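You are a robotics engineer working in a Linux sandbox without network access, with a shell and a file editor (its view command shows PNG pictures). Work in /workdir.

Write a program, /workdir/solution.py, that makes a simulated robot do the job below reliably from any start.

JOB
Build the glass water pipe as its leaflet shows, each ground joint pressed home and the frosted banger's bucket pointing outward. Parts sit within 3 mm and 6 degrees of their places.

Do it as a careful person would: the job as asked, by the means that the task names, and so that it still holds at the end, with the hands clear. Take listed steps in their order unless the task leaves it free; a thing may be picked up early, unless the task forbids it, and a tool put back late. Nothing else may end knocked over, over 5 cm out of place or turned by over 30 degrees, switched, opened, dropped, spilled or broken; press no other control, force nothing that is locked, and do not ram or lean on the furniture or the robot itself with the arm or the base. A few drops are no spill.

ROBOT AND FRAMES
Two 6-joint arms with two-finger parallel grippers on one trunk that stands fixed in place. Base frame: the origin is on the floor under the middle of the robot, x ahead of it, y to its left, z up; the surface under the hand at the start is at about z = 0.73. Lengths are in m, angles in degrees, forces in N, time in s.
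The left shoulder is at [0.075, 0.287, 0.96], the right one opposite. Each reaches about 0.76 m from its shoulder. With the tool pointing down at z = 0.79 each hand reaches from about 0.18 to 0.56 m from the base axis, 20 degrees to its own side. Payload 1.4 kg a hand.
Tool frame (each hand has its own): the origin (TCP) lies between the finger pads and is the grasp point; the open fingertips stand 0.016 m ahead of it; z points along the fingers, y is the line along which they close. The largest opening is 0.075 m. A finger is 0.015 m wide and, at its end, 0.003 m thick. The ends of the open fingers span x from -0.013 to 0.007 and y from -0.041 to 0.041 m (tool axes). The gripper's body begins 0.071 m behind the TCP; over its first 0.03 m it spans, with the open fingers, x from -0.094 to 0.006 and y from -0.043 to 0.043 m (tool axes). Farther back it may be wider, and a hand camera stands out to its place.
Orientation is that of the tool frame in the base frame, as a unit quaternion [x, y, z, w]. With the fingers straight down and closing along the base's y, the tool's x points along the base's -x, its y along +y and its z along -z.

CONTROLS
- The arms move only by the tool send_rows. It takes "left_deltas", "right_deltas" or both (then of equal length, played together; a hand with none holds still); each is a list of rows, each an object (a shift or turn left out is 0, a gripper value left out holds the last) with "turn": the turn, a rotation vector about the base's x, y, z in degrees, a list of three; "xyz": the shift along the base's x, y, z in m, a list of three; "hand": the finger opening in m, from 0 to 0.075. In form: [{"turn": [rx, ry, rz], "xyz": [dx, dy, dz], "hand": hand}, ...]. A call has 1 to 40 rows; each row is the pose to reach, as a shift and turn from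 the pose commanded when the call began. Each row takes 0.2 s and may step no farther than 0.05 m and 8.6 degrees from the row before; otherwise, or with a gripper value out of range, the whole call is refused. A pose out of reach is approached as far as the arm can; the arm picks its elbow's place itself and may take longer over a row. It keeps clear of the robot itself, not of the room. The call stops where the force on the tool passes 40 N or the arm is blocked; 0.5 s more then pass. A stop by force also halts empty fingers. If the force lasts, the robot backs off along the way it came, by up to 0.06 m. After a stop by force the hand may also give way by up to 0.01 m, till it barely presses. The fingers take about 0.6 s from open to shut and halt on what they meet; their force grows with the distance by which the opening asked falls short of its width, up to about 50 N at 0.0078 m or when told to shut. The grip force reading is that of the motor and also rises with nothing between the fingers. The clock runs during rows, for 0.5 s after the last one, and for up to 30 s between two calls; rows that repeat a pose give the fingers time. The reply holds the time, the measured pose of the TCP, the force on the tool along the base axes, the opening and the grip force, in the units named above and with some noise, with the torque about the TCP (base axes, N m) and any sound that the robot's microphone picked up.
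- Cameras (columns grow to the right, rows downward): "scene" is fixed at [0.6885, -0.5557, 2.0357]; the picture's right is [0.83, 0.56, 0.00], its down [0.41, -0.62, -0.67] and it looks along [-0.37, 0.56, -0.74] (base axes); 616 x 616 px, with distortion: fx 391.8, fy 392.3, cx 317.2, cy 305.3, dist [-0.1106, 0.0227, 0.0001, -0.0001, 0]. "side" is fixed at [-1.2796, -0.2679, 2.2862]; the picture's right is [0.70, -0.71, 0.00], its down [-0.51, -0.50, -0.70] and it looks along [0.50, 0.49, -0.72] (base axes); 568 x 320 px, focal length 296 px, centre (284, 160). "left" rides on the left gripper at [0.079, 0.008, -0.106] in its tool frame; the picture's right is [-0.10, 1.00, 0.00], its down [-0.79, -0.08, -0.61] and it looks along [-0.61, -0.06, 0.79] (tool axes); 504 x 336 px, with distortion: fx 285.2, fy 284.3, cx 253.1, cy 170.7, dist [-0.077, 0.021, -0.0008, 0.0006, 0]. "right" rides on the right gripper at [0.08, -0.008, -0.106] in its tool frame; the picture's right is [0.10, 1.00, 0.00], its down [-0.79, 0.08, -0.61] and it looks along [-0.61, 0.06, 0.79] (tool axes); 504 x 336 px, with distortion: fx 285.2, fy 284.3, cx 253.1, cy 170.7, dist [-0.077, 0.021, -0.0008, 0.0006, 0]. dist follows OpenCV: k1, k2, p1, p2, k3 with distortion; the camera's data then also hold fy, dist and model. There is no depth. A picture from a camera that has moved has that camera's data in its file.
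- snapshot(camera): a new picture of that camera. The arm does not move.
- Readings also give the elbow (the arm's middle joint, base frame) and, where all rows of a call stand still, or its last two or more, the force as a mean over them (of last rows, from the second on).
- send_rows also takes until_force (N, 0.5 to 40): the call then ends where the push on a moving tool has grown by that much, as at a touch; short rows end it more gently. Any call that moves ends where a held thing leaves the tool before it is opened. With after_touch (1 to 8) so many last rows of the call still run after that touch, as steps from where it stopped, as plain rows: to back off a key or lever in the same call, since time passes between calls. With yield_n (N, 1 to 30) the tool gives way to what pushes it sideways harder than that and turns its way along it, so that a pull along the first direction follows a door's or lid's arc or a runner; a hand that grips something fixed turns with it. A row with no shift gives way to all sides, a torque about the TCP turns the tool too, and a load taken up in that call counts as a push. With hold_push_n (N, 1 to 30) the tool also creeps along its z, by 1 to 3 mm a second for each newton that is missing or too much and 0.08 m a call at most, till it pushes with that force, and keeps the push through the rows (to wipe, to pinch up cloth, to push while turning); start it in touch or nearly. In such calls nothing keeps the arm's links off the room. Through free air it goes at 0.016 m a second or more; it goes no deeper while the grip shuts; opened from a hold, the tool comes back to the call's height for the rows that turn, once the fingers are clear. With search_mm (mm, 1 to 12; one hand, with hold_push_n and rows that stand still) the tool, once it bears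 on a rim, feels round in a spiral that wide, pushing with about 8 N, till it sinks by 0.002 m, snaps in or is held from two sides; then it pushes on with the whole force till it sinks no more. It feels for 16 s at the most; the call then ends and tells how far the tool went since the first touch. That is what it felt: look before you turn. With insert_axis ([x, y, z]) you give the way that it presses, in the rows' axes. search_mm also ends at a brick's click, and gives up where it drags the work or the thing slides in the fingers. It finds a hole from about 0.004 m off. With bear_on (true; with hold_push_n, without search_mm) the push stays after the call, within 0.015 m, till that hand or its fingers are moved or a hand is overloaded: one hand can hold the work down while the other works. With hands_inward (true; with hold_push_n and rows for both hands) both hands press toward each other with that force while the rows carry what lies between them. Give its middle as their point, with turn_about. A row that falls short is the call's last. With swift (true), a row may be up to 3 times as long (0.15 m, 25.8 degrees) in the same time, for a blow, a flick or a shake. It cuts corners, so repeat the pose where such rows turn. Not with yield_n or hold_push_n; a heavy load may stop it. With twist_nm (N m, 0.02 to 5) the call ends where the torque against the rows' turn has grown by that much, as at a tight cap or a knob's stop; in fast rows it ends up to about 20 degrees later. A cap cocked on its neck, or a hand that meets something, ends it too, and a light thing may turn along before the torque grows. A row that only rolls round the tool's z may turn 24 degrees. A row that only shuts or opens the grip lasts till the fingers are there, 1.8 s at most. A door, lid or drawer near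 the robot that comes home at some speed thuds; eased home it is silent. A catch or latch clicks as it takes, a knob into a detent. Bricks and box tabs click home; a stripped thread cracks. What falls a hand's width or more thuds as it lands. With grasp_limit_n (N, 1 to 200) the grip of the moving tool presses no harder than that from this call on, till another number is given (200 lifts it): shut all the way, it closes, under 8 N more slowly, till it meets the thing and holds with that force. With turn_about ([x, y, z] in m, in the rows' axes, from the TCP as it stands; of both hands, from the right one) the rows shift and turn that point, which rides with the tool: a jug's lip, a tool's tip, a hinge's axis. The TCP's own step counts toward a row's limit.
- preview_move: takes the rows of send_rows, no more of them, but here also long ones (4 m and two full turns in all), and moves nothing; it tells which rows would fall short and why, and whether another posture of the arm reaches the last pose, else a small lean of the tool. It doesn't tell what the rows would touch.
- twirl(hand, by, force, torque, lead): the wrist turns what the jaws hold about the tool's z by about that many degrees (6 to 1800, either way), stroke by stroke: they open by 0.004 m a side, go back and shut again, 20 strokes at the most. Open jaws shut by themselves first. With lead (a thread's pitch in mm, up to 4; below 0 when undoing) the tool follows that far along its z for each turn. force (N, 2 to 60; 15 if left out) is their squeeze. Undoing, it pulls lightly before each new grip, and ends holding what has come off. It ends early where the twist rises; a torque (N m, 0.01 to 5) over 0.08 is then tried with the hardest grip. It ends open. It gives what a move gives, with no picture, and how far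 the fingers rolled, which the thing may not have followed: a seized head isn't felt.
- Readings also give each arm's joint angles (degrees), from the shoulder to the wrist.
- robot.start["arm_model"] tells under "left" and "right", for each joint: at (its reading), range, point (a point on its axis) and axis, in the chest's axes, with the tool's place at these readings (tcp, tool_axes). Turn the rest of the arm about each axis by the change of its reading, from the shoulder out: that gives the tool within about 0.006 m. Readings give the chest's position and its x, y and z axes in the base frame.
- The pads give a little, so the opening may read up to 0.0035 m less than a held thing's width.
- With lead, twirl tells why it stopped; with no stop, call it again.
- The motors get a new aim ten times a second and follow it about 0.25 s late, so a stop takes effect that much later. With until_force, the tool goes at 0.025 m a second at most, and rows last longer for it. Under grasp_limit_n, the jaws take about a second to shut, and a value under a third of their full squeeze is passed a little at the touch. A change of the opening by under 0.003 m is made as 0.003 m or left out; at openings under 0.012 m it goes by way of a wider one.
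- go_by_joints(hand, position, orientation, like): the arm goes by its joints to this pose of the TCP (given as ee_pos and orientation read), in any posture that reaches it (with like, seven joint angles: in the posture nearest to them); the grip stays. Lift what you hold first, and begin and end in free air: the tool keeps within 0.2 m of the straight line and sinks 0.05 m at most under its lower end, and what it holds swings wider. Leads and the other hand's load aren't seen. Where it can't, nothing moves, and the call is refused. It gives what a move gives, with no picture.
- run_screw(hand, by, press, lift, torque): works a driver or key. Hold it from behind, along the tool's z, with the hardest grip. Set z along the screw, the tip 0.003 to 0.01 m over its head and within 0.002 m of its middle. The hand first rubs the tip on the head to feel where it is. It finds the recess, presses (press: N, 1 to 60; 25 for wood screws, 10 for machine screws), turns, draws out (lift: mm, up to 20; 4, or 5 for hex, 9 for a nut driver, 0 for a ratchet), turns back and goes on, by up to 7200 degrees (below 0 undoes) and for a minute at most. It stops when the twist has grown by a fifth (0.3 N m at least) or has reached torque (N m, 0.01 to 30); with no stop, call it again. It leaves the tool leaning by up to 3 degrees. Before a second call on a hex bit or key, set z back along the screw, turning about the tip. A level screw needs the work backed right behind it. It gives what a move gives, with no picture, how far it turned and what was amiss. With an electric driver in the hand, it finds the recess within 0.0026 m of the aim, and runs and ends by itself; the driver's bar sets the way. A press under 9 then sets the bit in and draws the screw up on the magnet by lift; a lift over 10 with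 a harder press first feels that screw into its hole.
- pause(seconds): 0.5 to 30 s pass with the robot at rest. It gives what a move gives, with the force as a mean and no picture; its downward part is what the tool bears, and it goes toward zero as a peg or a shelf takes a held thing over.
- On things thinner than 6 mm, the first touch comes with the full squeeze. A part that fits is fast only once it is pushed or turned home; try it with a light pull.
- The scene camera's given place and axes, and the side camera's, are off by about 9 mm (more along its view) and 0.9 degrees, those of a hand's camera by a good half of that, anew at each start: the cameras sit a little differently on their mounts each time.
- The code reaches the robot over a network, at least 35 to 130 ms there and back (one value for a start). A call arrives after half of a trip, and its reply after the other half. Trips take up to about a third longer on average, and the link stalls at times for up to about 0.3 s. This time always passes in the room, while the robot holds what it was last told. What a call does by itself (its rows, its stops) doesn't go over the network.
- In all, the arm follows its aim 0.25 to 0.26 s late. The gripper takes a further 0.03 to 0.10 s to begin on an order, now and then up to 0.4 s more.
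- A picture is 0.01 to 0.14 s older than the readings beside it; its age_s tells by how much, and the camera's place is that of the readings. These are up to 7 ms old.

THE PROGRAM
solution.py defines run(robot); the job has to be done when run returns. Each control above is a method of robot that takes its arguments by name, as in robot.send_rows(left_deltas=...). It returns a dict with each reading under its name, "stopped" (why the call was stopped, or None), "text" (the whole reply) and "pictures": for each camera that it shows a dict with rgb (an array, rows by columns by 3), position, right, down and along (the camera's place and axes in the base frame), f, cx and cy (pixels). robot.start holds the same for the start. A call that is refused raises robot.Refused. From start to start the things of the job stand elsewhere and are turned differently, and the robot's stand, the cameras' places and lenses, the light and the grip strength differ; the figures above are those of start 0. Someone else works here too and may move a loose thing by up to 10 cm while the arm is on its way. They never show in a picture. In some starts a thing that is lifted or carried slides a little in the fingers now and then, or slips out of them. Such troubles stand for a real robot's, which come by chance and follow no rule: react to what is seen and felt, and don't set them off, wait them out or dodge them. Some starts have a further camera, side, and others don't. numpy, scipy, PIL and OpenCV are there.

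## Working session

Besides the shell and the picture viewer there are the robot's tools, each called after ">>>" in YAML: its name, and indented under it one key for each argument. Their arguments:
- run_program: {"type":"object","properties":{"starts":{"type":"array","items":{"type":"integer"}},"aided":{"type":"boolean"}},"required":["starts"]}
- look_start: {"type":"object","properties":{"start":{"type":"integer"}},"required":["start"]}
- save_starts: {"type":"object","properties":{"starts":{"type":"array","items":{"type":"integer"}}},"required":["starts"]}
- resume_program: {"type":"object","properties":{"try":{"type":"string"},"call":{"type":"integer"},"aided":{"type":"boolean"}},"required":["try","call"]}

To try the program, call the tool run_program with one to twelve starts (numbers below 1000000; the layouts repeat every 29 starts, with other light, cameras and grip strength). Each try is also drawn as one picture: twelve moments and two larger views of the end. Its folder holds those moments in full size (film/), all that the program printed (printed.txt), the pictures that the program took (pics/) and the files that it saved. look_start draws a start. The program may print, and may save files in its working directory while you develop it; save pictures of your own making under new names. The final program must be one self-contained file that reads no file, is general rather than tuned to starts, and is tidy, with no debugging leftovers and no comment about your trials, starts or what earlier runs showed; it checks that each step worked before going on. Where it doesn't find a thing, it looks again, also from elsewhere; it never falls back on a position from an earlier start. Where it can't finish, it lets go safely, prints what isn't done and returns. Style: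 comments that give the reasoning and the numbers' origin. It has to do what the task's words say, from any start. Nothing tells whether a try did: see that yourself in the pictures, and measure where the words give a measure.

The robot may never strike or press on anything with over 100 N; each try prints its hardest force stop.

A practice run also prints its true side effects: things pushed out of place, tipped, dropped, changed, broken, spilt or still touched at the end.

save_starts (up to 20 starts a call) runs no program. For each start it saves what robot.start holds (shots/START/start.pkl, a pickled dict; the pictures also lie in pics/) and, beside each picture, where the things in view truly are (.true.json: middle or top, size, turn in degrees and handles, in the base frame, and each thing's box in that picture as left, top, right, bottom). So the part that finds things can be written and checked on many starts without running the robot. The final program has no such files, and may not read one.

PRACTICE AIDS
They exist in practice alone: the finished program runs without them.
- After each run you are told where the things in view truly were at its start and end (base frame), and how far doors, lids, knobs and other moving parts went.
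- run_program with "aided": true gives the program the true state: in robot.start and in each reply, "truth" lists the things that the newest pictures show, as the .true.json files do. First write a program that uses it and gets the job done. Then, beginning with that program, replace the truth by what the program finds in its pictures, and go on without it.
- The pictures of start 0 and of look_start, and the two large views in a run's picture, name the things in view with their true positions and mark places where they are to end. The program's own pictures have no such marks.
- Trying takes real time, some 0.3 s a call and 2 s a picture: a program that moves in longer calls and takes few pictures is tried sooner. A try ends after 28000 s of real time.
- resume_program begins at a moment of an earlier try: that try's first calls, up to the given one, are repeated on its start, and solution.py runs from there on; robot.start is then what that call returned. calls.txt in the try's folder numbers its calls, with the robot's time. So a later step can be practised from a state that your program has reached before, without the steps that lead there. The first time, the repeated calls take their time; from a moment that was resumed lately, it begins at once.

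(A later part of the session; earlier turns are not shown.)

```bash
cd /workdir; cat classic.py devrec.py devtruth.py c1.py devload.py solve1.py
```

```text
class ClassicView(Lens):
    """bootstrap edge finder: bamboo by hue, plate and fingers by darkness, the rest by colour step"""
    def __init__(s,arm,picture):
        super().__init__(arm,picture)
        f=s.f=cv2.GaussianBlur(s.rgb.astype('f'),(0,0),.6);s.lum=f.mean(2);s.white=np.percentile(s.lum,80)
        grey=f[(s.lum>np.percentile(s.lum,65))];w=np.median(grey/grey.mean(1,keepdims=True),0);w=np.clip(w,.85,1.15);g=(f/w).astype('f')
        s.Y=np.clip((g[...,0]-g[...,2])/(g.sum(2)+30)*5,0,1.1);s.Yl=g[...,0]-g[...,2]
    def edges(s,u,n,looks,L):
        t=np.arange(-L-3,L+3.01,.5);uv=u[:,None]+n[:,None]*t[:,None];N=len(u)
        lum=sample(s.lum,uv);dark=-np.clip(lum/s.white,.36,.7)*3
        isb=(looks==BAMBOO)[:,None];F=np.where(isb,sample(s.Y,uv),dark);Fl=np.where(isb,sample(s.Yl,uv),-lum)
        D=F[:,:-10]-F[:,10:];gr=np.maximum(Fl[:,:-1]-Fl[:,1:],0)
        other=~np.isin(looks,(BAMBOO,PLATE,OTHER))
        if other.any():
            c=sample(s.f,uv);g=np.linalg.norm(c[:,2:]-c[:,:-2],axis=2)/s.white;g=np.c_[g,g[:,-1]]
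            gr[other]=g[other]**2;D[other]=np.minimum(g[other,4:-5]*12,3)
        j=(D*(1-.3*abs(t[5:-5])/L)).argmax(1);ok=D[np.arange(N),j]>.4
        idx=j[:,None]+np.arange(10);w=np.take_along_axis(gr,idx,1)**2
        w[other]*=np.exp(-(np.arange(10)-4.)**2/4)
        d=(w*(t[idx]+.25)).sum(1)/(w.sum(1)+1e-9)+np.where(other,.25,0)
        return d,ok&s.inside(u+n*d[:,None],1)
# ---- development recorder (not part of the final program)
import pickle,time,zlib
REC=[]
def snapshot_state(world):
    return dict(arms={s:dict(errors=a.errors.copy(),read=a.read.copy(),opening=a.opening) for s,a in world.arms.items()},
        bodies={n:(None if b.parent is None else b.parent.name,None if b.local is None else b.local.copy()) for n,b in world.bodies.items()})
class Spy:
    def __init__(s,robot): s._r=robot;s.start=robot.start;s.Refused=robot.Refused;s.truth={};s.see(robot.start);s.n=0;s.world=None;s.hands=None;s.tag='';s.clock=0
    def see(s,r):
        if r.get('truth') is not None: s.last_truth=r['truth']
        for t in r.get('truth') or []:
            n=t['name']
            s.truth[n]=t
    def __getattr__(s,name):
        f=getattr(s._r,name)
        def g(**k):
            before=None if s.world is None else snapshot_state(s.world)
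            r=f(**k);s.see(r);s.n+=1;s.clock=r.get('clock',s.clock)
            e=dict(n=s.n,call=name,args=k,tag=s.tag,before=before,r={a:b for a,b in r.items() if a not in('pictures',)})
            if r.get('pictures'): e['pics']={c:{a:(b if a!='rgb' else cv2.imencode('.png',b)[1].tobytes()) for a,b in p.items()} for c,p in r['pictures'].items()}
            if s.hands is not None: e['aim']={a.name:np.array(p) for a,p in s.hands.aim.items()}
            REC.append(e);return r
        return g
    def save(s):
        st={a:b for a,b in s.start.items() if a!='pictures'}
        pics={c:{a:(b if a!='rgb' else cv2.imencode('.png',b)[1].tobytes()) for a,b in p.items()} for c,p in s.start.get('pictures',{}).items() if c in('left','right')}
        pickle.dump(dict(start=st,pics=pics,rec=REC,end=None if s.world is None else snapshot_state(s.world)),open('rec.pkl','wb'))
def brief(r):
    keys=('stops so','clock','left_','right_','chest','head','left ','right ')
    return ' | '.join(l for l in r['text'].split('\n') if not l.startswith(keys))
# ---- truth as a measurement (development only)
TRUE_NAME={'base':'pipe base','left rack':'first bamboo rack','right rack':'second bamboo rack','first diffuser':'honeycomb diffuser','second diffuser':'honeycomb diffuser','leaflet':'pipe leaflet'}
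TRUE_MIDDLE={'base':(0,0,.0425),'left rack':(0,0,.0145),'right rack':(0,0,.0145),'frosted banger':(0,-.0262,.0275)}
def true_middle(b): return np.array(TRUE_MIDDLE.get(b.name,b.middle))
def truth_of(b,truth):
    ts=[t for t in truth or [] if t['name']==TRUE_NAME.get(b.name,b.name)]
    if ts and 'diffuser' in b.name:
        t=min(ts,key=lambda t:np.linalg.norm(t['centre']-b.centre));return t if np.linalg.norm(t['centre']-b.centre)<.12 else None
    return ts[0] if ts else None
def truth_misfit(b,t,pose):
    m=np.array(t['centre'])-carry(pose,true_middle(b))
    if t['tilt']<=1 and abs(sum(t['foot_top_z'])/2-t['centre'][2])<.0008: m[2]=(m[2]+sum(t['foot_top_z'])-2*carry(pose,true_middle(b))[2])/3
    if not b.round and t['tilt']<20: m=np.r_[m,wrapped((t['yaw']+90)*DEG-heading(-pose[:3,1])-np.pi/2)*.06]
    if t['tilt']>4: m=np.r_[m,(t['tilt']*DEG-angle_between(pose[:3,2],UP))*.05]
    return m
def truth_update(w,bodies,truth,sigma=.45*MM,gate=None):
    for b in bodies:
        t=truth_of(b,truth) if b.known else None
        if t is None: continue
        pose=b.pose;m=truth_misfit(b,t,pose)
        J=np.array([(truth_misfit(b,t,pose@nudge(-e))-truth_misfit(b,t,pose@nudge(e)))/(2*e.max()) for e in np.diag([1e-3]*3+[.005]*3)]).T
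        Hm=J@np.linalg.inv(adjoint(pose))@b.sensitivity(w.size)
        S=Hm@w.covariance@Hm.T+np.eye(len(m))*sigma**2;K=w.covariance@Hm.T@np.linalg.inv(S);d=K@m
        w.covariance=w.covariance-K@S@K.T
        for n in w.nodes: n.restore(n.save(),d[n.states])
View=ClassicView
def go(P,H,a,goal,opening=None):
    r=P.route(a,goal,a.opening if opening is None else max(opening,a.opening))
    if r is None: print('no route');return False
    ok=H.follow(a,r,opening)
    if not ok or brief(H.reply): print('go',a.name,brief(H.reply)[:200],np.round(goal[:3,3],2),np.round(joints_for(a.side,goal)/DEG))
    return ok
def main(robot):
    w=World();H=Hands(robot,w);robot.world=w;robot.hands=H;P=Planner(w);rng=np.random.default_rng(int(robot.start['left_ee_pos'][1]*1e5+1e5)+int(robot.start['pictures']['left']['rgb'].sum()))
    fix=[w.base,*w.racks.values()];seen={}
    def shot(a,reaches=(14,8,4,3)):
        v=H.picture(a)
        for t in robot.last_truth: seen[t['name'],'diff' in t['name'] and t['centre'][1]>.02]=t
        return v
    for s,a in w.arms.items(): go(P,H,a,frame((.26,.42*s,1.04),tool_axes(0,12*DEG)))
    for s,a in w.arms.items(): shot(a)
    for s,a in w.arms.items(): go(P,H,a,frame((.27,.18*s,1.07),tool_axes(0,15*DEG)))
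    for s,a in w.arms.items(): shot(a)
    for s,a in w.arms.items(): go(P,H,a,frame((.36,.2*s,1.0),tool_axes(-.3*s,.05)))
    vs={s:shot(a) for s,a in w.arms.items()}
    for b in fix+[w.bodies['leaflet']]:
        t=robot.truth.get(TRUE_NAME[b.name])
        if t: w.put(b,None,upright((*t['centre'][:2],TABLE_Z),(t['yaw']+90)*DEG),[.4*MM,.4*MM,0,0,0,.3*DEG])
        else: w.put(b,None,shifted(w.base.pose,(.25,0,0)),[0]*6);print('no',b.name)
    loose=[]
    for n in SLOTS:
        b=w.bodies[n];w.put(b,w.racks[SLOTS[n][0]],slot_pose(n),[0]*6);t=truth_of(b,seen.values())
        if t is None: print('unseen',n)
        elif length(t['centre']-b.centre)>.008:
            loose.append(b);print('loose',n,t['centre'],t['tilt'],t['yaw'],t['foot_top_z']);w.put(b,None,frame((*t['centre'][:2],TABLE_Z)),[0]*6)
    print('layout',[(np.round(b.pose[:2,3],3).tolist(),round(heading(b.pose[:3,0])/DEG)) for b in fix+[w.bodies['leaflet']]])
    for s,a in w.arms.items():
        w.fit([(vs[s],[a])],(40,30,20,10,5,3));w.fit([(vs[s],fix)],(40,30,20,10,5,3))
    parts=[w.bodies[n] for n in SLOTS]+[w.base]*4+[w.bodies['frosted banger'],w.bodies['small ash catcher']]*2+loose*5
    for k in range(36):
        b=parts[rng.integers(len(parts))];tg=b.centre+rng.normal(size=3)*.01
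        if b in loose: tg[2]=.745
        if b is w.base: tg+=(0,.08*rng.integers(-1,2),.03)
        a=w.arms[1 if tg[1]+rng.normal()*.12>0 else -1]
        g=P.viewpoint(a,tg,rng.choice([.13,.15,.18,.22,.28]),[rng.normal(size=3)*(1,1,.6)],[b])
        if g is None or not go(P,H,a,g,rng.choice([.012,.025,.04,.06,.075])): continue
        for c in w.arms.values():
            if c is a or rng.random()<.15:
                v=shot(c);q,_=w.fit([(v,fix+[c])],(25,14,8,4,3))
        if rng.random()<.4: go(P,H,a,PARK[a.side])
    for a in w.arms.values(): go(P,H,a,PARK[a.side])
    print('done',robot.clock)
def run(robot):
    robot=Spy(robot)
    try: main(robot)
    finally: robot.save()
import pickle,sys,glob,os,subprocess,time
_src=''.join(open(f).read() for f in sorted(glob.glob('/workdir/src/[0-9]*.py')))
exec(compile(_src,'lib','exec'))
for _f in('classic.py','devtruth.py','devrec.py'): exec(compile(open('/workdir/'+_f).read(),_f,'exec'))
from mont import mont
def load(run):
    p=glob.glob('/workdir/runs/%03d_*/rec.pkl'%run)[0] if isinstance(run,int) else run if run.endswith('.pkl') else '/workdir/runs/%s/rec.pkl'%run
    return pickle.load(open(p,'rb'))
def pic(e):
    c,p=next(iter(e['pics'].items()));p=dict(p);p['rgb']=cv2.imdecode(np.frombuffer(p['rgb'],np.uint8),1);return c,p
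def restore(w,st):
    for s,a in w.arms.items():
        d=st['arms'][s];a.errors=d['errors'].copy();a.opening=d['opening'];a.set_read(d['read'])
    nodes={n.name:n for n in w.nodes}
    for b in w.bodies.values(): b.parent=b.local=None
    for n,(p,l) in st['bodies'].items():
        if n in w.bodies: w.bodies[n].parent=None if p is None else nodes[p];w.bodies[n].local=l
def overlay(w,v,bodies=None,S=3,crop=None,spacing=3,flip=True):
    im=cv2.resize(v.rgb[...,::-1],None,fx=S,fy=S,interpolation=cv2.INTER_CUBIC);sc=w.screens(v.arm)
    im=np.clip(im.astype('f')*200/np.percentile(im,90),0,255).astype('u1')
    for b in bodies or w.known_bodies():
        P,u,n,l=w.outline(v,b,sc,spacing)
        for x in (u+.5)*S-.5: cv2.circle(im,(int(x[0]*16),int(x[1]*16)),10,(0,255,255),-1,cv2.LINE_AA,4)
    if crop is not None:
        c,r=crop;c=np.clip((np.array(c)*S).astype(int),r*S,np.array(im.shape[1::-1])-r*S);im=im[c[1]-r*S:c[1]+r*S,c[0]-r*S:c[0]+r*S]
    return np.ascontiguousarray(im[::-1,::-1]) if flip else im
def shots(R): return [e for e in R['rec'] if e['call']=='snapshot']
def view_of(w,e,cls=None):
    c,p=pic(e);return (cls or ClassicView)(w.arms[1 if c=='left' else -1],p)
def grid_rays(v,step=1):
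    y,x=np.mgrid[0:336:step,0:504:step];return v.rays(v.arm.camera,np.c_[x.ravel(),y.ravel()].astype(float)),x.shape
PALETTE=np.array([(0,0,0),(200,200,200),(40,140,200),(90,60,60),(255,255,120),(0,0,255),(255,60,0),(0,160,0),(160,200,0),(200,0,130),(0,120,255),(0,255,255),(180,100,255),(120,120,120),(200,255,255)]+[(255,255,255)]*241,'u1')
from devload import *
def solve(run,cls=None):
    R=load(run);E=shots(R);w=World();restore(w,R['end']);fix=[w.base,*w.racks.values()]
    allt=[t for e in E for t in e['r']['truth']]
    loose=[b for b in w.known_bodies() if b.name in SLOTS and b.parent is None]
    for b in loose: b.local=None
    for b in fix:
        t=truth_of(b,allt);w.put(b,None,upright((*t['centre'][:2],TABLE_Z),(t['yaw']+90)*DEG),[.3*MM,.3*MM,0,0,0,.3*DEG])
    lt=truth_of(w.bodies['leaflet'],allt)
    w.bodies['leaflet'].local=None if lt is None else upright((*lt['centre'][:2],TABLE_Z),(lt['yaw']+90)*DEG)
    def at(e):
        for s,a in w.arms.items(): d=e['before']['arms'][s];a.opening=d['opening'];a.set_read(d['read'])
        v=view_of(w,e,cls);w.age(v.arm);return v
    parts=[b for b in w.known_bodies() if b.name in SLOTS and b.solids[0].look!=CLEAR]
    for e in E[::-1]:
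        v=at(e);w.fit([(v,fix+[v.arm])],(14,8,4,3))
    C=w.covariance.copy();S=[n.save() for n in w.nodes];out=[]
    for e in E:
        w.covariance=C.copy();[n.restore(s,0*np.zeros(n.states.stop-n.states.start)) for n,s in zip(w.nodes,S)]
        for a in w.arms.values(): a.q_seen=None
        v=at(e);w.covariance[v.arm.states,v.arm.states]+=np.diag(np.r_[np.zeros(18),Arm.PLAY]**2)
        w.fit([(v,fix+[v.arm])],(14,8,4),commit=False) if 0 else None
        q,chi=w.fit([(v,fix+[v.arm]+parts)],(12,7,4,3))
        good=sum(q[k][0] for k in q if k[1] in fix);tot=sum(q[k][1] for k in q if k[1] in fix)
        out.append(dict(pics=e['pics'],state=snapshot_state(w),good=good,tot=tot,chi=chi,truth=e['r']['truth'],loose=[b.name for b in loose],n=e['n']))
    pickle.dump(out,open('data/%s.pkl'%run,'wb'))
    print(run,len(out),'frac',np.round(np.percentile([o['good']/max(o['tot'],1) for o in out],[0,10,50]),2),'chi',np.round(np.percentile([o['chi'] for o in out],[50,90,100])),lt is not None,flush=True)
if __name__=='__main__':
    for r in sys.argv[1:]: solve(os.path.basename(r))
```

```bash
cd /workdir; cat shapecheck.py mont.py; cat e8.py | head -150
```

```text
from devload import *
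# per part: unwrapped mean picture is not possible for glass, so show crops of the closest clean views with the outline
w=World();best={}
for f in sorted(glob.glob('data/01[45]_*.pkl')):
    D=load(f)
    for k,e in enumerate(D):
        if e['good']<60 or e['good']<.9*e['tot']: continue
        restore(w,e['state']);a=w.arms[1 if 'left' in e['pics'] else -1];cam=a.camera
        for b in w.known_bodies():
            l=carry(inverse(cam),b.centre)
            if l[2]>.08 and abs(l[0]/l[2])<.6 and -.4<l[1]/l[2]<-.05:
                best.setdefault(b.name,[]).append((length(l)+.15*abs(unit(b.centre-cam[:3,3])[2]),f,k))
ims=[]
for n in sys.argv[1:]:
    for _,f,k in sorted(best[n])[:4]:
        e=load(f)[k];restore(w,e['state']);v=view_of(w,e);b=w.bodies[n];u=v.project(v.arm.camera,b.centre);r=int(min(160,np.ptp(b.skin,axis=0).max()*.6*285/length(b.centre-v.arm.camera[:3,3])+8))
        ims.append(cv2.resize(overlay(w,v,[b],S=4,crop=(u,r),spacing=5),(480,480),interpolation=cv2.INTER_AREA))
mont(ims,4)
import sys,cv2,numpy as np
def mont(ims,cols,out='/tmp/a.png',scale=1,flip=False,labels=None):
    ims=[cv2.imread(i) if isinstance(i,str) else i for i in ims]
    if flip: ims=[np.ascontiguousarray(i[::-1,::-1]) for i in ims]
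    if scale!=1: ims=[cv2.resize(i,None,fx=scale,fy=scale,interpolation=cv2.INTER_CUBIC if scale>1 else cv2.INTER_AREA) for i in ims]
    h=max(i.shape[0] for i in ims);w=max(i.shape[1] for i in ims);rows=-(-len(ims)//cols)
    W=np.zeros((rows*h,cols*w,3),np.uint8)
    for k,i in enumerate(ims):
        y,x=(k//cols)*h,(k%cols)*w;W[y:y+i.shape[0],x:x+i.shape[1]]=i
        if labels is not None: cv2.putText(W,str(labels[k]),(x+3,y+14),0,.45,(0,255,255),1,cv2.LINE_AA)
    cv2.imwrite(out,W)
if __name__=='__main__':
    import os
    f=sys.argv[4:];mont(f,int(sys.argv[1]),scale=float(sys.argv[2]),flip=int(sys.argv[3]),labels=[os.path.basename(x) for x in f])
SEATS={"first diffuser":("base",(0,0,57),28),"reclaim catcher":("base",(0,-80,55),21),"long downstem":("base",(0,80,20),56),
 "frosted banger":("reclaim catcher",(0,0,46),21),"blue chamber":("base",(0,0,64),21),"small ash catcher":("long downstem",(0,0,60),21),
 "banger liner":("frosted banger",(0,-46,30),25),"second diffuser":("blue chamber",(0,0,53),28),"short downstem":("small ash catcher",(0,0,39),40),
 "bubble cap":("banger liner",(0,0,29),8),"green chamber":("blue chamber",(0,0,60),21),"round bowl":("short downstem",(0,0,44),21),
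 "straight mouthpiece":("green chamber",(0,0,60),21),"bowl lid":("round bowl",(0,0,41),8)}
GRIP={"long downstem":(77,11.7),"small ash catcher":(75,12.5),"short downstem":(61,11.7),"round bowl":(46,16),"bowl lid":(31,6.7),"first diffuser":(49,6),"second diffuser":(49,6),"blue chamber":(75,18.5),"green chamber":(75,18.5),"straight mouthpiece":(66,15.5),"reclaim catcher":(63,11),"frosted banger":(46,15),"banger liner":(44,15),"bubble cap":(43,6)}
STIFF=np.array([80,80,80,10,10,10.])
import functools
SPH=functools.lru_cache(None)(hand_spheres)
def clear(w,side,pose,op,ignore):
    p,r,tip=SPH(side,round(op,3));P=carry(pose,p);d=P[:,2]-TABLE_Z+np.where(tip,.012,0)
    for b in w.known_bodies():
        if b not in ignore: d=np.minimum(d,clearance_from(b.solids,b.pose,P)+np.where(tip&(p[:,2]>-.015),.012 if 'rack' in b.name or b.name==w.under else 0,0))
    return (d-r).min()
def seat(w,n):
    p,o,d=SEATS[n];P=w.bodies[p].pose;return frame(carry(P,np.array(o)*MM),w.base.pose[:3,:3])
def plan(w,n):
    b=w.bodies[n];s=SLOTS[n][0];c=np.array([0,-.046 if 'frosted' in n else 0,GRIP[n][0]*MM]);op=2*GRIP[n][1]*MM+.02
    goal=seat(w,n);best=(-9,);w.under=SEATS[n][0]
    for pitch in range(5,61,5):
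        def scores(P,lift):
            out=[];p=carry(P,c)
            for yaw in np.arange(-100,101,10)*DEG+heading(P[:3,0]):
                G=frame(p,tool_axes(yaw,pitch*DEG));m=min(reach_margin(s,G),reach_margin(s,shifted(G,(0,0,lift))))/DEG
                out.append((-1 if m<3 else min(m/10,1,clear(w,s,G,op,[b])/.012)-.002*abs(yaw-heading(p-(.06,.3*s,0)))/DEG,yaw))
            return np.array(out)
        A,B=scores(b.pose,.06),scores(goal,SEATS[n][2]*MM+.025)
        if 'frosted' in n: i=j=np.minimum(A[:,0],B[:,0]).argmax()
        else: i,j=A[:,0].argmax(),B[:,0].argmax()
        sc=min(A[i,0],B[j,0])-abs(pitch-12)*.01
        if sc>best[0]: best=(sc,pitch*DEG,A[i,1],B[j,1])
    print('=====',n,'plan',np.round(best[0],2),np.round(np.array(best[1:])/DEG));return best[1:]+(c,op)
def tell(H,b,msg=''):
    t=truth_of(b,H.robot.last_truth);base=truth_of(H.world.base,H.robot.last_truth)
    if t: print('   truth',msg,t['centre'],'tilt',t['tilt'],'yaw',t['yaw'],t['foot_top_z'],'true-est',np.round(truth_misfit(b,t,b.pose)*1e3,1),'est tilt %.1f'%(np.arccos(b.pose[2,2])/DEG),base and (base['centre'][:2],base['yaw'],base['tilt']))
    else: print('   truth',msg,'unseen')
    return t
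def look(H,a,v=None,reaches=(14,8,4,3),more=()):
    w=H.world;v=v or H.picture(a);fix=[w.base,*w.racks.values()]
    for b in fix:
        t=truth_of(b,H.robot.last_truth)
        if t: m=abs(truth_misfit(b,t,b.pose)[[0,1,4]]).max();w.loosen(b,np.array([1,1,0,0,0,15])*(m if m>1.3*MM else .05*MM))
    truth_update(w,fix,H.robot.last_truth,1.5*MM)
    w.fit([(v,fix)],reaches)
    if more:
        truth_update(w,more,H.robot.last_truth,.7*MM);w.fit([(v,list(more))],(5,3))
    return v
def push(H,a,aim0,point,F,rows=4,F0=0,still=3):
    q=joints_for(a.side,aim0);_,pts,ax=forward(a.side,a.q);tau=np.cross(ax,point-pts)@(-UP)
    give=1/STIFF+np.array([0,0,0,.7,.7,0])*DEG
    fs=list(np.linspace(F0,F,rows+1)[1:])+[F]*still
    return H.play({a:[forward(a.side,q+tau*f*give)[0] for f in fs]})
def main(robot):
    w,H=setup(robot);fails=0
    for n in SEATS:
        robot.tag=n;s=SLOTS[n][0];a=w.arms[s];b=w.bodies[n]
        pitch,y1,y2,c,op=plan(w,n)
        G=lambda:frame(carry(b.pose,c),tool_axes(y1,pitch))
        H.move(a,shifted(G(),(0,0,.11)),opening=op);H.move(a,shifted(G(),(0,0,.045)),stride=.02);look(H,a);H.settle(a,shifted(G(),(0,0,.04)))
        H.move(a,G(),stride=.012);look(H,a);H.settle(a,G())
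        r=H.grip(a,0,grasp_limit_n=45);look(H,a);print('  grip',a.opening,r[a.name+'_finger_force'],brief(r),np.round((inverse(a.pose)@b.pose@frame(c))[:3,3]*1e3,1))
        loc=inverse(a.pose)@b.pose;w.put(b,a,loc,[1*MM]*3+[1.5*DEG]*2+[2*DEG if 'frosted' in n else 0])
        r=H.move(a,shifted(a.pose,(0,0,.05)),stride=.012);look(H,a,more=[b]);tell(H,b,'lifted')
        depth=SEATS[n][2]*MM
        def T(h,off=(0,0,0)):
            g=seat(w,n);ax=g[:3,:3] if 'frosted' in n else turn(UP*(y2-y1))@w.racks[s].pose[:3,:3]
            return frame(g[:3,3]+(0,0,h)+off,ax)@inverse(b.local)
        top=T(depth+.025);mid=shifted(a.pose,(0,0,max(top[2,3],.90)-a.pose[2,3]))
        if reach_margin(s,mid)<3*DEG: mid=shifted(mid,(-.06,0,0))
        H.move(a,mid);H.move(a,shifted(top,(0,0,mid[2,3]-top[2,3])));H.move(a,top,stride=.02);look(H,a,more=[b]);H.settle(a,T(depth+.012));look(H,a,more=[b])
        def rep(r,msg): print('  ',msg,'t=%.1f'%r['clock'],brief(r)[:150],'F',np.round(r.get(a.name+'_mean force',H.force(a)),1),'left',np.round((b.pose-seat(w,n))[:3,3]*1e3,1),'tilt %.1f'%(np.arccos(b.pose[2,2])/DEG));return r.get(a.name+'_mean force',H.force(a))[2]
        def down(h):
            goal=shifted(H.aim[a],(0,0,h-(b.pose-seat(w,n))[2,3]));k=int(max(2,apart(goal,H.aim[a])[0]/.004))
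            return rep(H.play({a:[blend(H.aim[a],goal,min(1,(i+1)/k)) for i in range(k+3)]}),'down to %.0f'%(h*1e3))
        ok=False
        for off in [(0,0),(1.5,0),(-1.5,0),(0,1.5),(0,-1.5)]:
            off=np.r_[off,0]*MM
            H.move(a,T(depth+.004,off),stride=.01);H.settle(a,T(depth+.004,off),.5*MM);look(H,a,more=[b]);tell(H,b,'at rim');rep(H.reply,'before')
            if down(depth-.006)<3.5 and (b.pose-seat(w,n))[2,3]<depth-.002: ok=True;break
            look(H,a);tell(H,b,'on rim')
        if not ok:
            print('FAILED');return
        if depth>.03: down(.015)
        down(.003);down(-.002);look(H,a);tell(H,b,'touch')
        aim0=a.read;point=b.pose[:3,3];F0=0
        aim0=H.aim[a]
        for F in (4,8,12,16,20,25) if depth>.01 and 'diff' not in n and 'liner' not in n else (4,8,12):
            r=push(H,a,aim0,point,F,2,F0);F0=F;rep(r,'push %d'%F)
            if r['stopped']: break
            if F in(12,25): look(H,a,reaches=(3,)) if 0 else H.picture(a);tell(H,b,'pushed')
        rep(push(H,a,aim0,point,0,4,F0),'eased')
        r=H.grip(a,op);rep(r,'opened');p,o,d=SEATS[n]
        w.put(b,w.bodies[p],inverse(w.bodies[p].pose)@seat(w,n),[.3*MM,.3*MM,2*MM,0,0,3*DEG if 'frosted' in n else 0])
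        H.move(a,shifted(a.pose,(0,0,.035 if 'mouth' not in n else .055)),stride=.012);look(H,a);t=tell(H,b,'released');truth_update(w,[b],robot.last_truth)
        if t is None or t['tilt']>8: print('FAILED');return
        H.move(a,shifted(a.pose,(-.03,.02*s,.03)));H.move(a,frame((.33,.27*s,max(1.0,a.pose[2,3])),tool_axes(0,.5)))
```

View /workdir/start0/pics/000_scene.png

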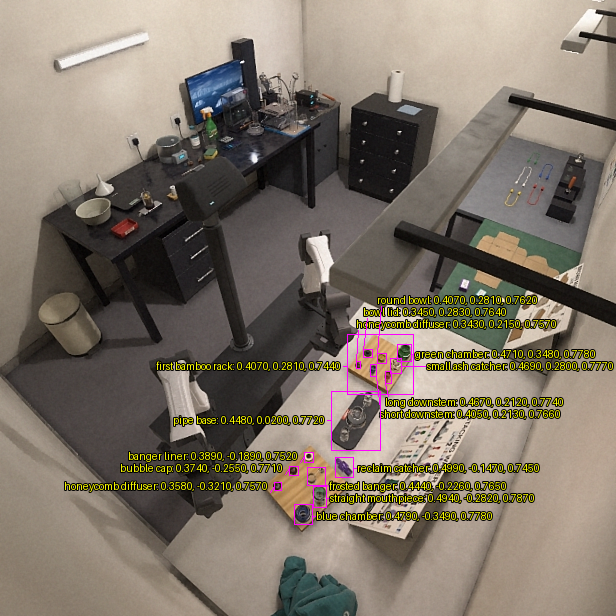

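```bash
cd /workdir; python3 - <<'E'
import re
p='src/40_kit.py';s=open(p).read()
old=s[s.index('    "frosted banger": [Lathe'):s.index('    "banger liner"')]
new='''    "frosted banger": [Lathe(CLEAR, [(0, 6.2), (21, 7.1), (21, 9.8), (24, 9.8), (24, 5), (34, 5)]),
                       rod(CLEAR, (0, 0, 34), (0, -3, 41), 5), rod(CLEAR, (0, -3, 41), (0, -10, 44), 5),
                       rod(CLEAR, (0, -10, 44), (0, -30, 44), 5),
                       Lathe(CLEAR, [(22, 15), (55, 15)], frame((0, -0.044, 0)))],
'''
s=s.replace(old,new).replace('(0, -46, 29)','(0, -44, 29)').replace('(0, 80, 22), 56','(0, 80, 22.5), 56')
open(p,'w').write(s)
p='devtruth.py';s=open(p).read();s=s.replace('-.0262','-.0245');open(p,'w').write(s)
E
export OMP_NUM_THREADS=1
(python3 solve1.py runs/014_* runs/015_start{29,33,35,36,40} > /tmp/s1.txt &) ; time python3 solve1.py runs/015_start{41,42,43,44,48,50,51}; sleep 5; cat /tmp/s1.txt; python3 shapecheck.py "frosted banger" "small ash catcher" base
```

```text
015_start41 49 frac [0.83 0.89 0.98] chi [1. 3. 5.] True
015_start42 46 frac [0.74 0.87 0.94] chi [2. 4. 6.] True
015_start43 47 frac [0.28 0.81 0.95] chi [ 2.  7. 13.] True
015_start44 49 frac [0.72 0.84 0.94] chi [ 1.  4. 14.] False
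015_start48 45 frac [0.14 0.84 0.96] chi [ 2.  7. 11.] True
015_start50 48 frac [0.44 0.88 0.97] chi [ 3.  8. 17.] True
015_start51 47 frac [0.02 0.44 0.94] chi [ 2. 11. 19.] True
014_start1 48 frac [0.   0.71 0.92] chi [1. 3. 4.] True
014_start5 46 frac [0.8  0.86 0.91] chi [ 1.  5. 11.] True
015_start29 44 frac [0.51 0.9  0.96] chi [ 2.  6. 11.] True
015_start33 49 frac [0.06 0.83 0.97] chi [ 3.  6. 11.] True
015_start35 48 frac [0.   0.85 0.96] chi [1. 3. 6.] True
015_start36 45 frac [0.31 0.79 0.96] chi [ 1.  5. 14.] True
015_start40 47 frac [0.   0.24 0.93] chi [ 2.  8. 15.] True
real	1m1.242s
user	0m59.894s
sys	0m0.540s
```

View /tmp/a.png

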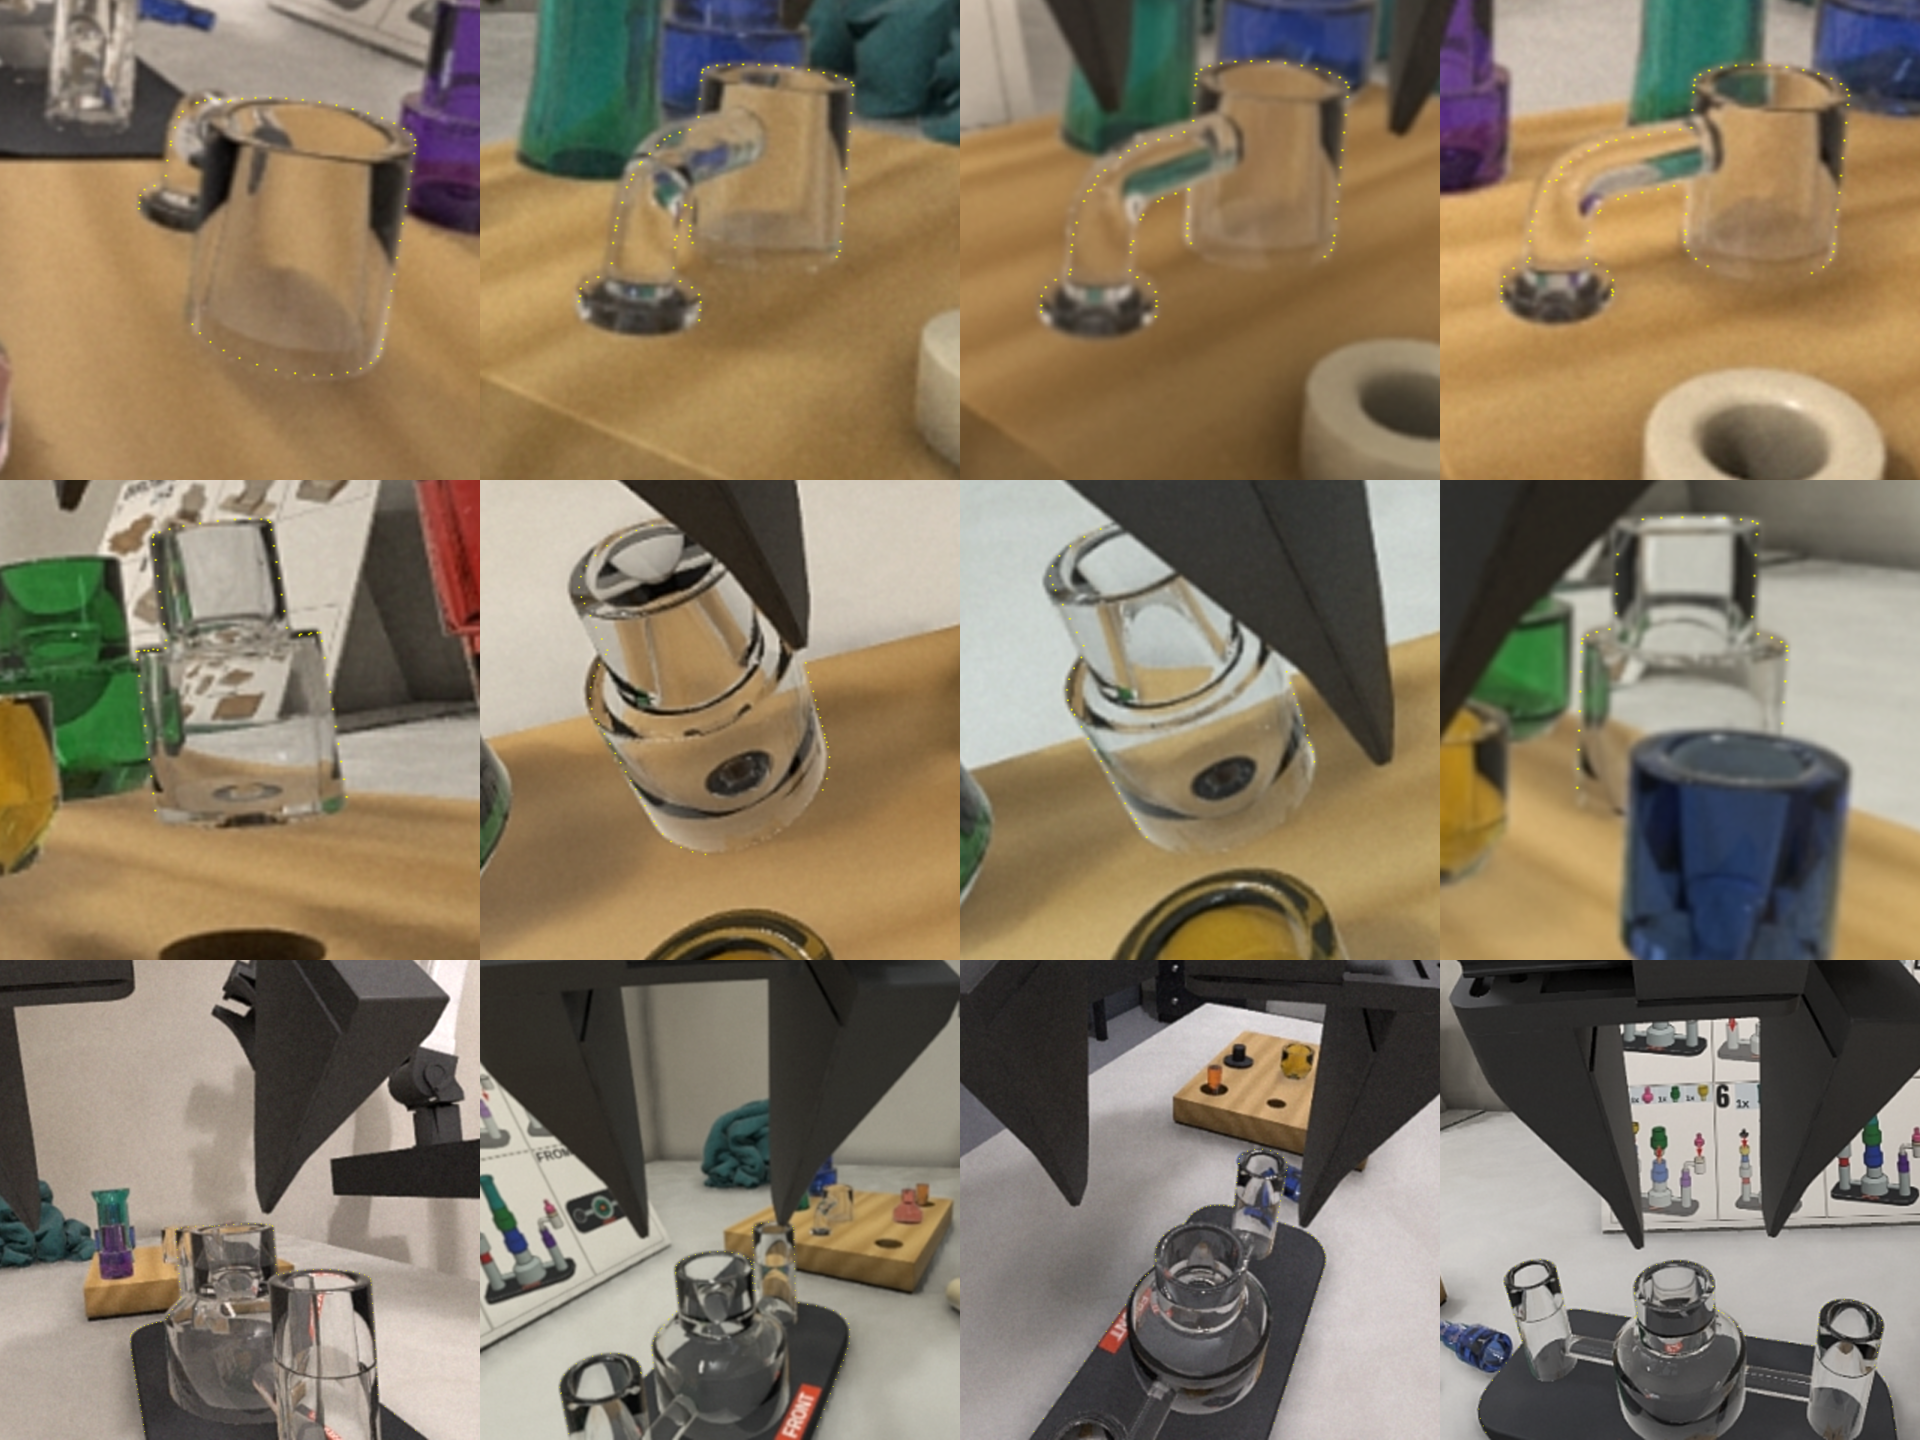

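```bash
cd /workdir; mkdir -p lab net; cat > labels.py <<'E'
from devload import *
def disk(r): return cv2.getStructuringElement(cv2.MORPH_ELLIPSE,(2*r+1,2*r+1))
def render(w,v,unsure=(),spheres=()):
    """label picture; 255 = do not learn"""
    rays,shape=grid_rays(v);eye=v.arm.camera[:3,3];depth=np.full(len(rays),np.inf);lab=np.zeros(len(rays),'u1');ign=np.zeros(shape,bool)
    own=np.zeros(len(rays),bool)
    for b in w.known_bodies():
        for s in b.solids:
            t=first_hit([s],b.pose,eye,rays);m=t<depth;depth[m]=t[m];lab[m]=s.look;own[m]=b.name in unsure
    def band(m,r,ri=None):
        m=m.reshape(shape).astype('u1');return (cv2.dilate(m,disk(r))>0)&~(cv2.erode(m,disk(ri or r))>0)
    ign|=band(lab==PAPER,5)&np.isin(lab,(PAPER,OTHER)).reshape(shape)
    if not w.bodies['leaflet'].known: ign|=((lab==OTHER)&(rays[:,0]>0)&(eye[0]+rays[:,0]*(TABLE_Z-eye[2])/np.minimum(rays[:,2],-1e-6)>w.base.pose[0,3]+.1)).reshape(shape)
    ign|=cv2.dilate(own.reshape(shape).astype('u1'),disk(8))>0
    for c,r in spheres:
        d=np.array(c)-eye;ign|=((d@d-np.maximum(rays@d,0)**2<r*r)&(depth>length(d)-r)).reshape(shape)
    for groups,ro,ri in((w.arms[-v.arm.side].whole(),14,None),(v.arm.hand()[2:],8,8),(v.arm.hand()[:2],3,3)):
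        t=np.min([first_hit(s,p,eye,rays) for s,p in groups],0);m=t<depth-.5*MM
        busy=cv2.dilate((lab!=OTHER).reshape(shape).astype('u1'),disk(2))>0
        if ri is None:
            f=np.min([first_hit(s,p,eye,rays) for s,p in groups[:2]],0)<depth-.5*MM
            ign|=((cv2.dilate((m&~f).reshape(shape).astype('u1'),disk(ro))>0)|band(f,5))&busy
        else: ign=ign&~(cv2.erode(m.reshape(shape).astype('u1'),disk(ri))>0)|band(m,ro,ri)&busy
        lab[m]=OTHER;depth[m]=t[m]
    lab=lab.reshape(shape);lab[ign]=255
    return lab
def tint(rgb,lab):
    im=rgb[...,::-1].astype('f');im*=200/np.percentile(im,90);c=PALETTE[lab];e=(cv2.morphologyEx(lab,cv2.MORPH_GRADIENT,np.ones((2,2),'u1'))>0)
    o=np.where((lab==255)[...,None],im*.5+(100,0,100),np.where((lab>0)[...,None],im*.75+c*.25,im));o[e]=o[e]*.5+c[e]*.5
    return np.clip(o,0,255).astype('u1')[::-1,::-1]
def do(f):
    w=World();D=load(f);run=os.path.basename(f)[:-4];n=0
    for g in glob.glob('lab/%s_*'%run): os.remove(g)
    for k,e in enumerate(D):
        if e['good']<40 or e['good']<.72*e['tot'] or e['chi']>e.get('chimax',14): continue
        restore(w,e['state']);v=view_of(w,e);sp=[]
        for name in e['loose']:
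            if w.bodies[name].known: continue
            ts=[t for j in sorted(range(len(D)),key=lambda j:abs(j-k)) for t in D[j]['truth'] if t['name']==TRUE_NAME.get(name,name) and('diff' not in name or t['centre'][2]<.75)]
            b=w.bodies[name];sp.append((ts[0]['centre'],length(b.skin-b.middle).max()+.004))
        lab=render(w,v,e.get('unsure',()),sp);n+=1
        cv2.imwrite('lab/%s_%03d.png'%(run,k),np.dstack([v.rgb,lab]))
    print(run,n,len(D),flush=True)
if __name__=='__main__':
    for f in sys.argv[1:]: do(f)
E
export OMP_NUM_THREADS=1
(python3 labels.py data/014_* data/015_start{29,33,35,36,40}.pkl > /tmp/s1.txt &) ; time python3 labels.py data/015_start{41,42,43,44,48,50,51}.pkl; sleep 8; cat /tmp/s1.txt
cat > showlab.py <<'E'
from labels import *
fs=sorted(glob.glob('lab/'+sys.argv[1]+'*.png'));rng=np.random.default_rng(int(sys.argv[2]));fs=[fs[i] for i in rng.choice(len(fs),12,False)]
ims=[cv2.imread(f,-1) for f in fs];mont([tint(i[...,:3],np.ascontiguousarray(i[...,3])) for i in ims],3,labels=[os.path.basename(f) for f in fs])
E
python3 showlab.py 01 0
```

```text
015_start41 46 49
015_start42 45 46
015_start43 43 47
015_start44 48 49
015_start48 41 45
015_start50 42 48
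015_start51 36 47
014_start1 42 48
014_start5 43 46
015_start29 43 44
015_start33 43 49
015_start35 46 48
015_start36 40 45
015_start40 31 47
real	0m52.668s
user	0m51.362s
sys	0m0.927s
```

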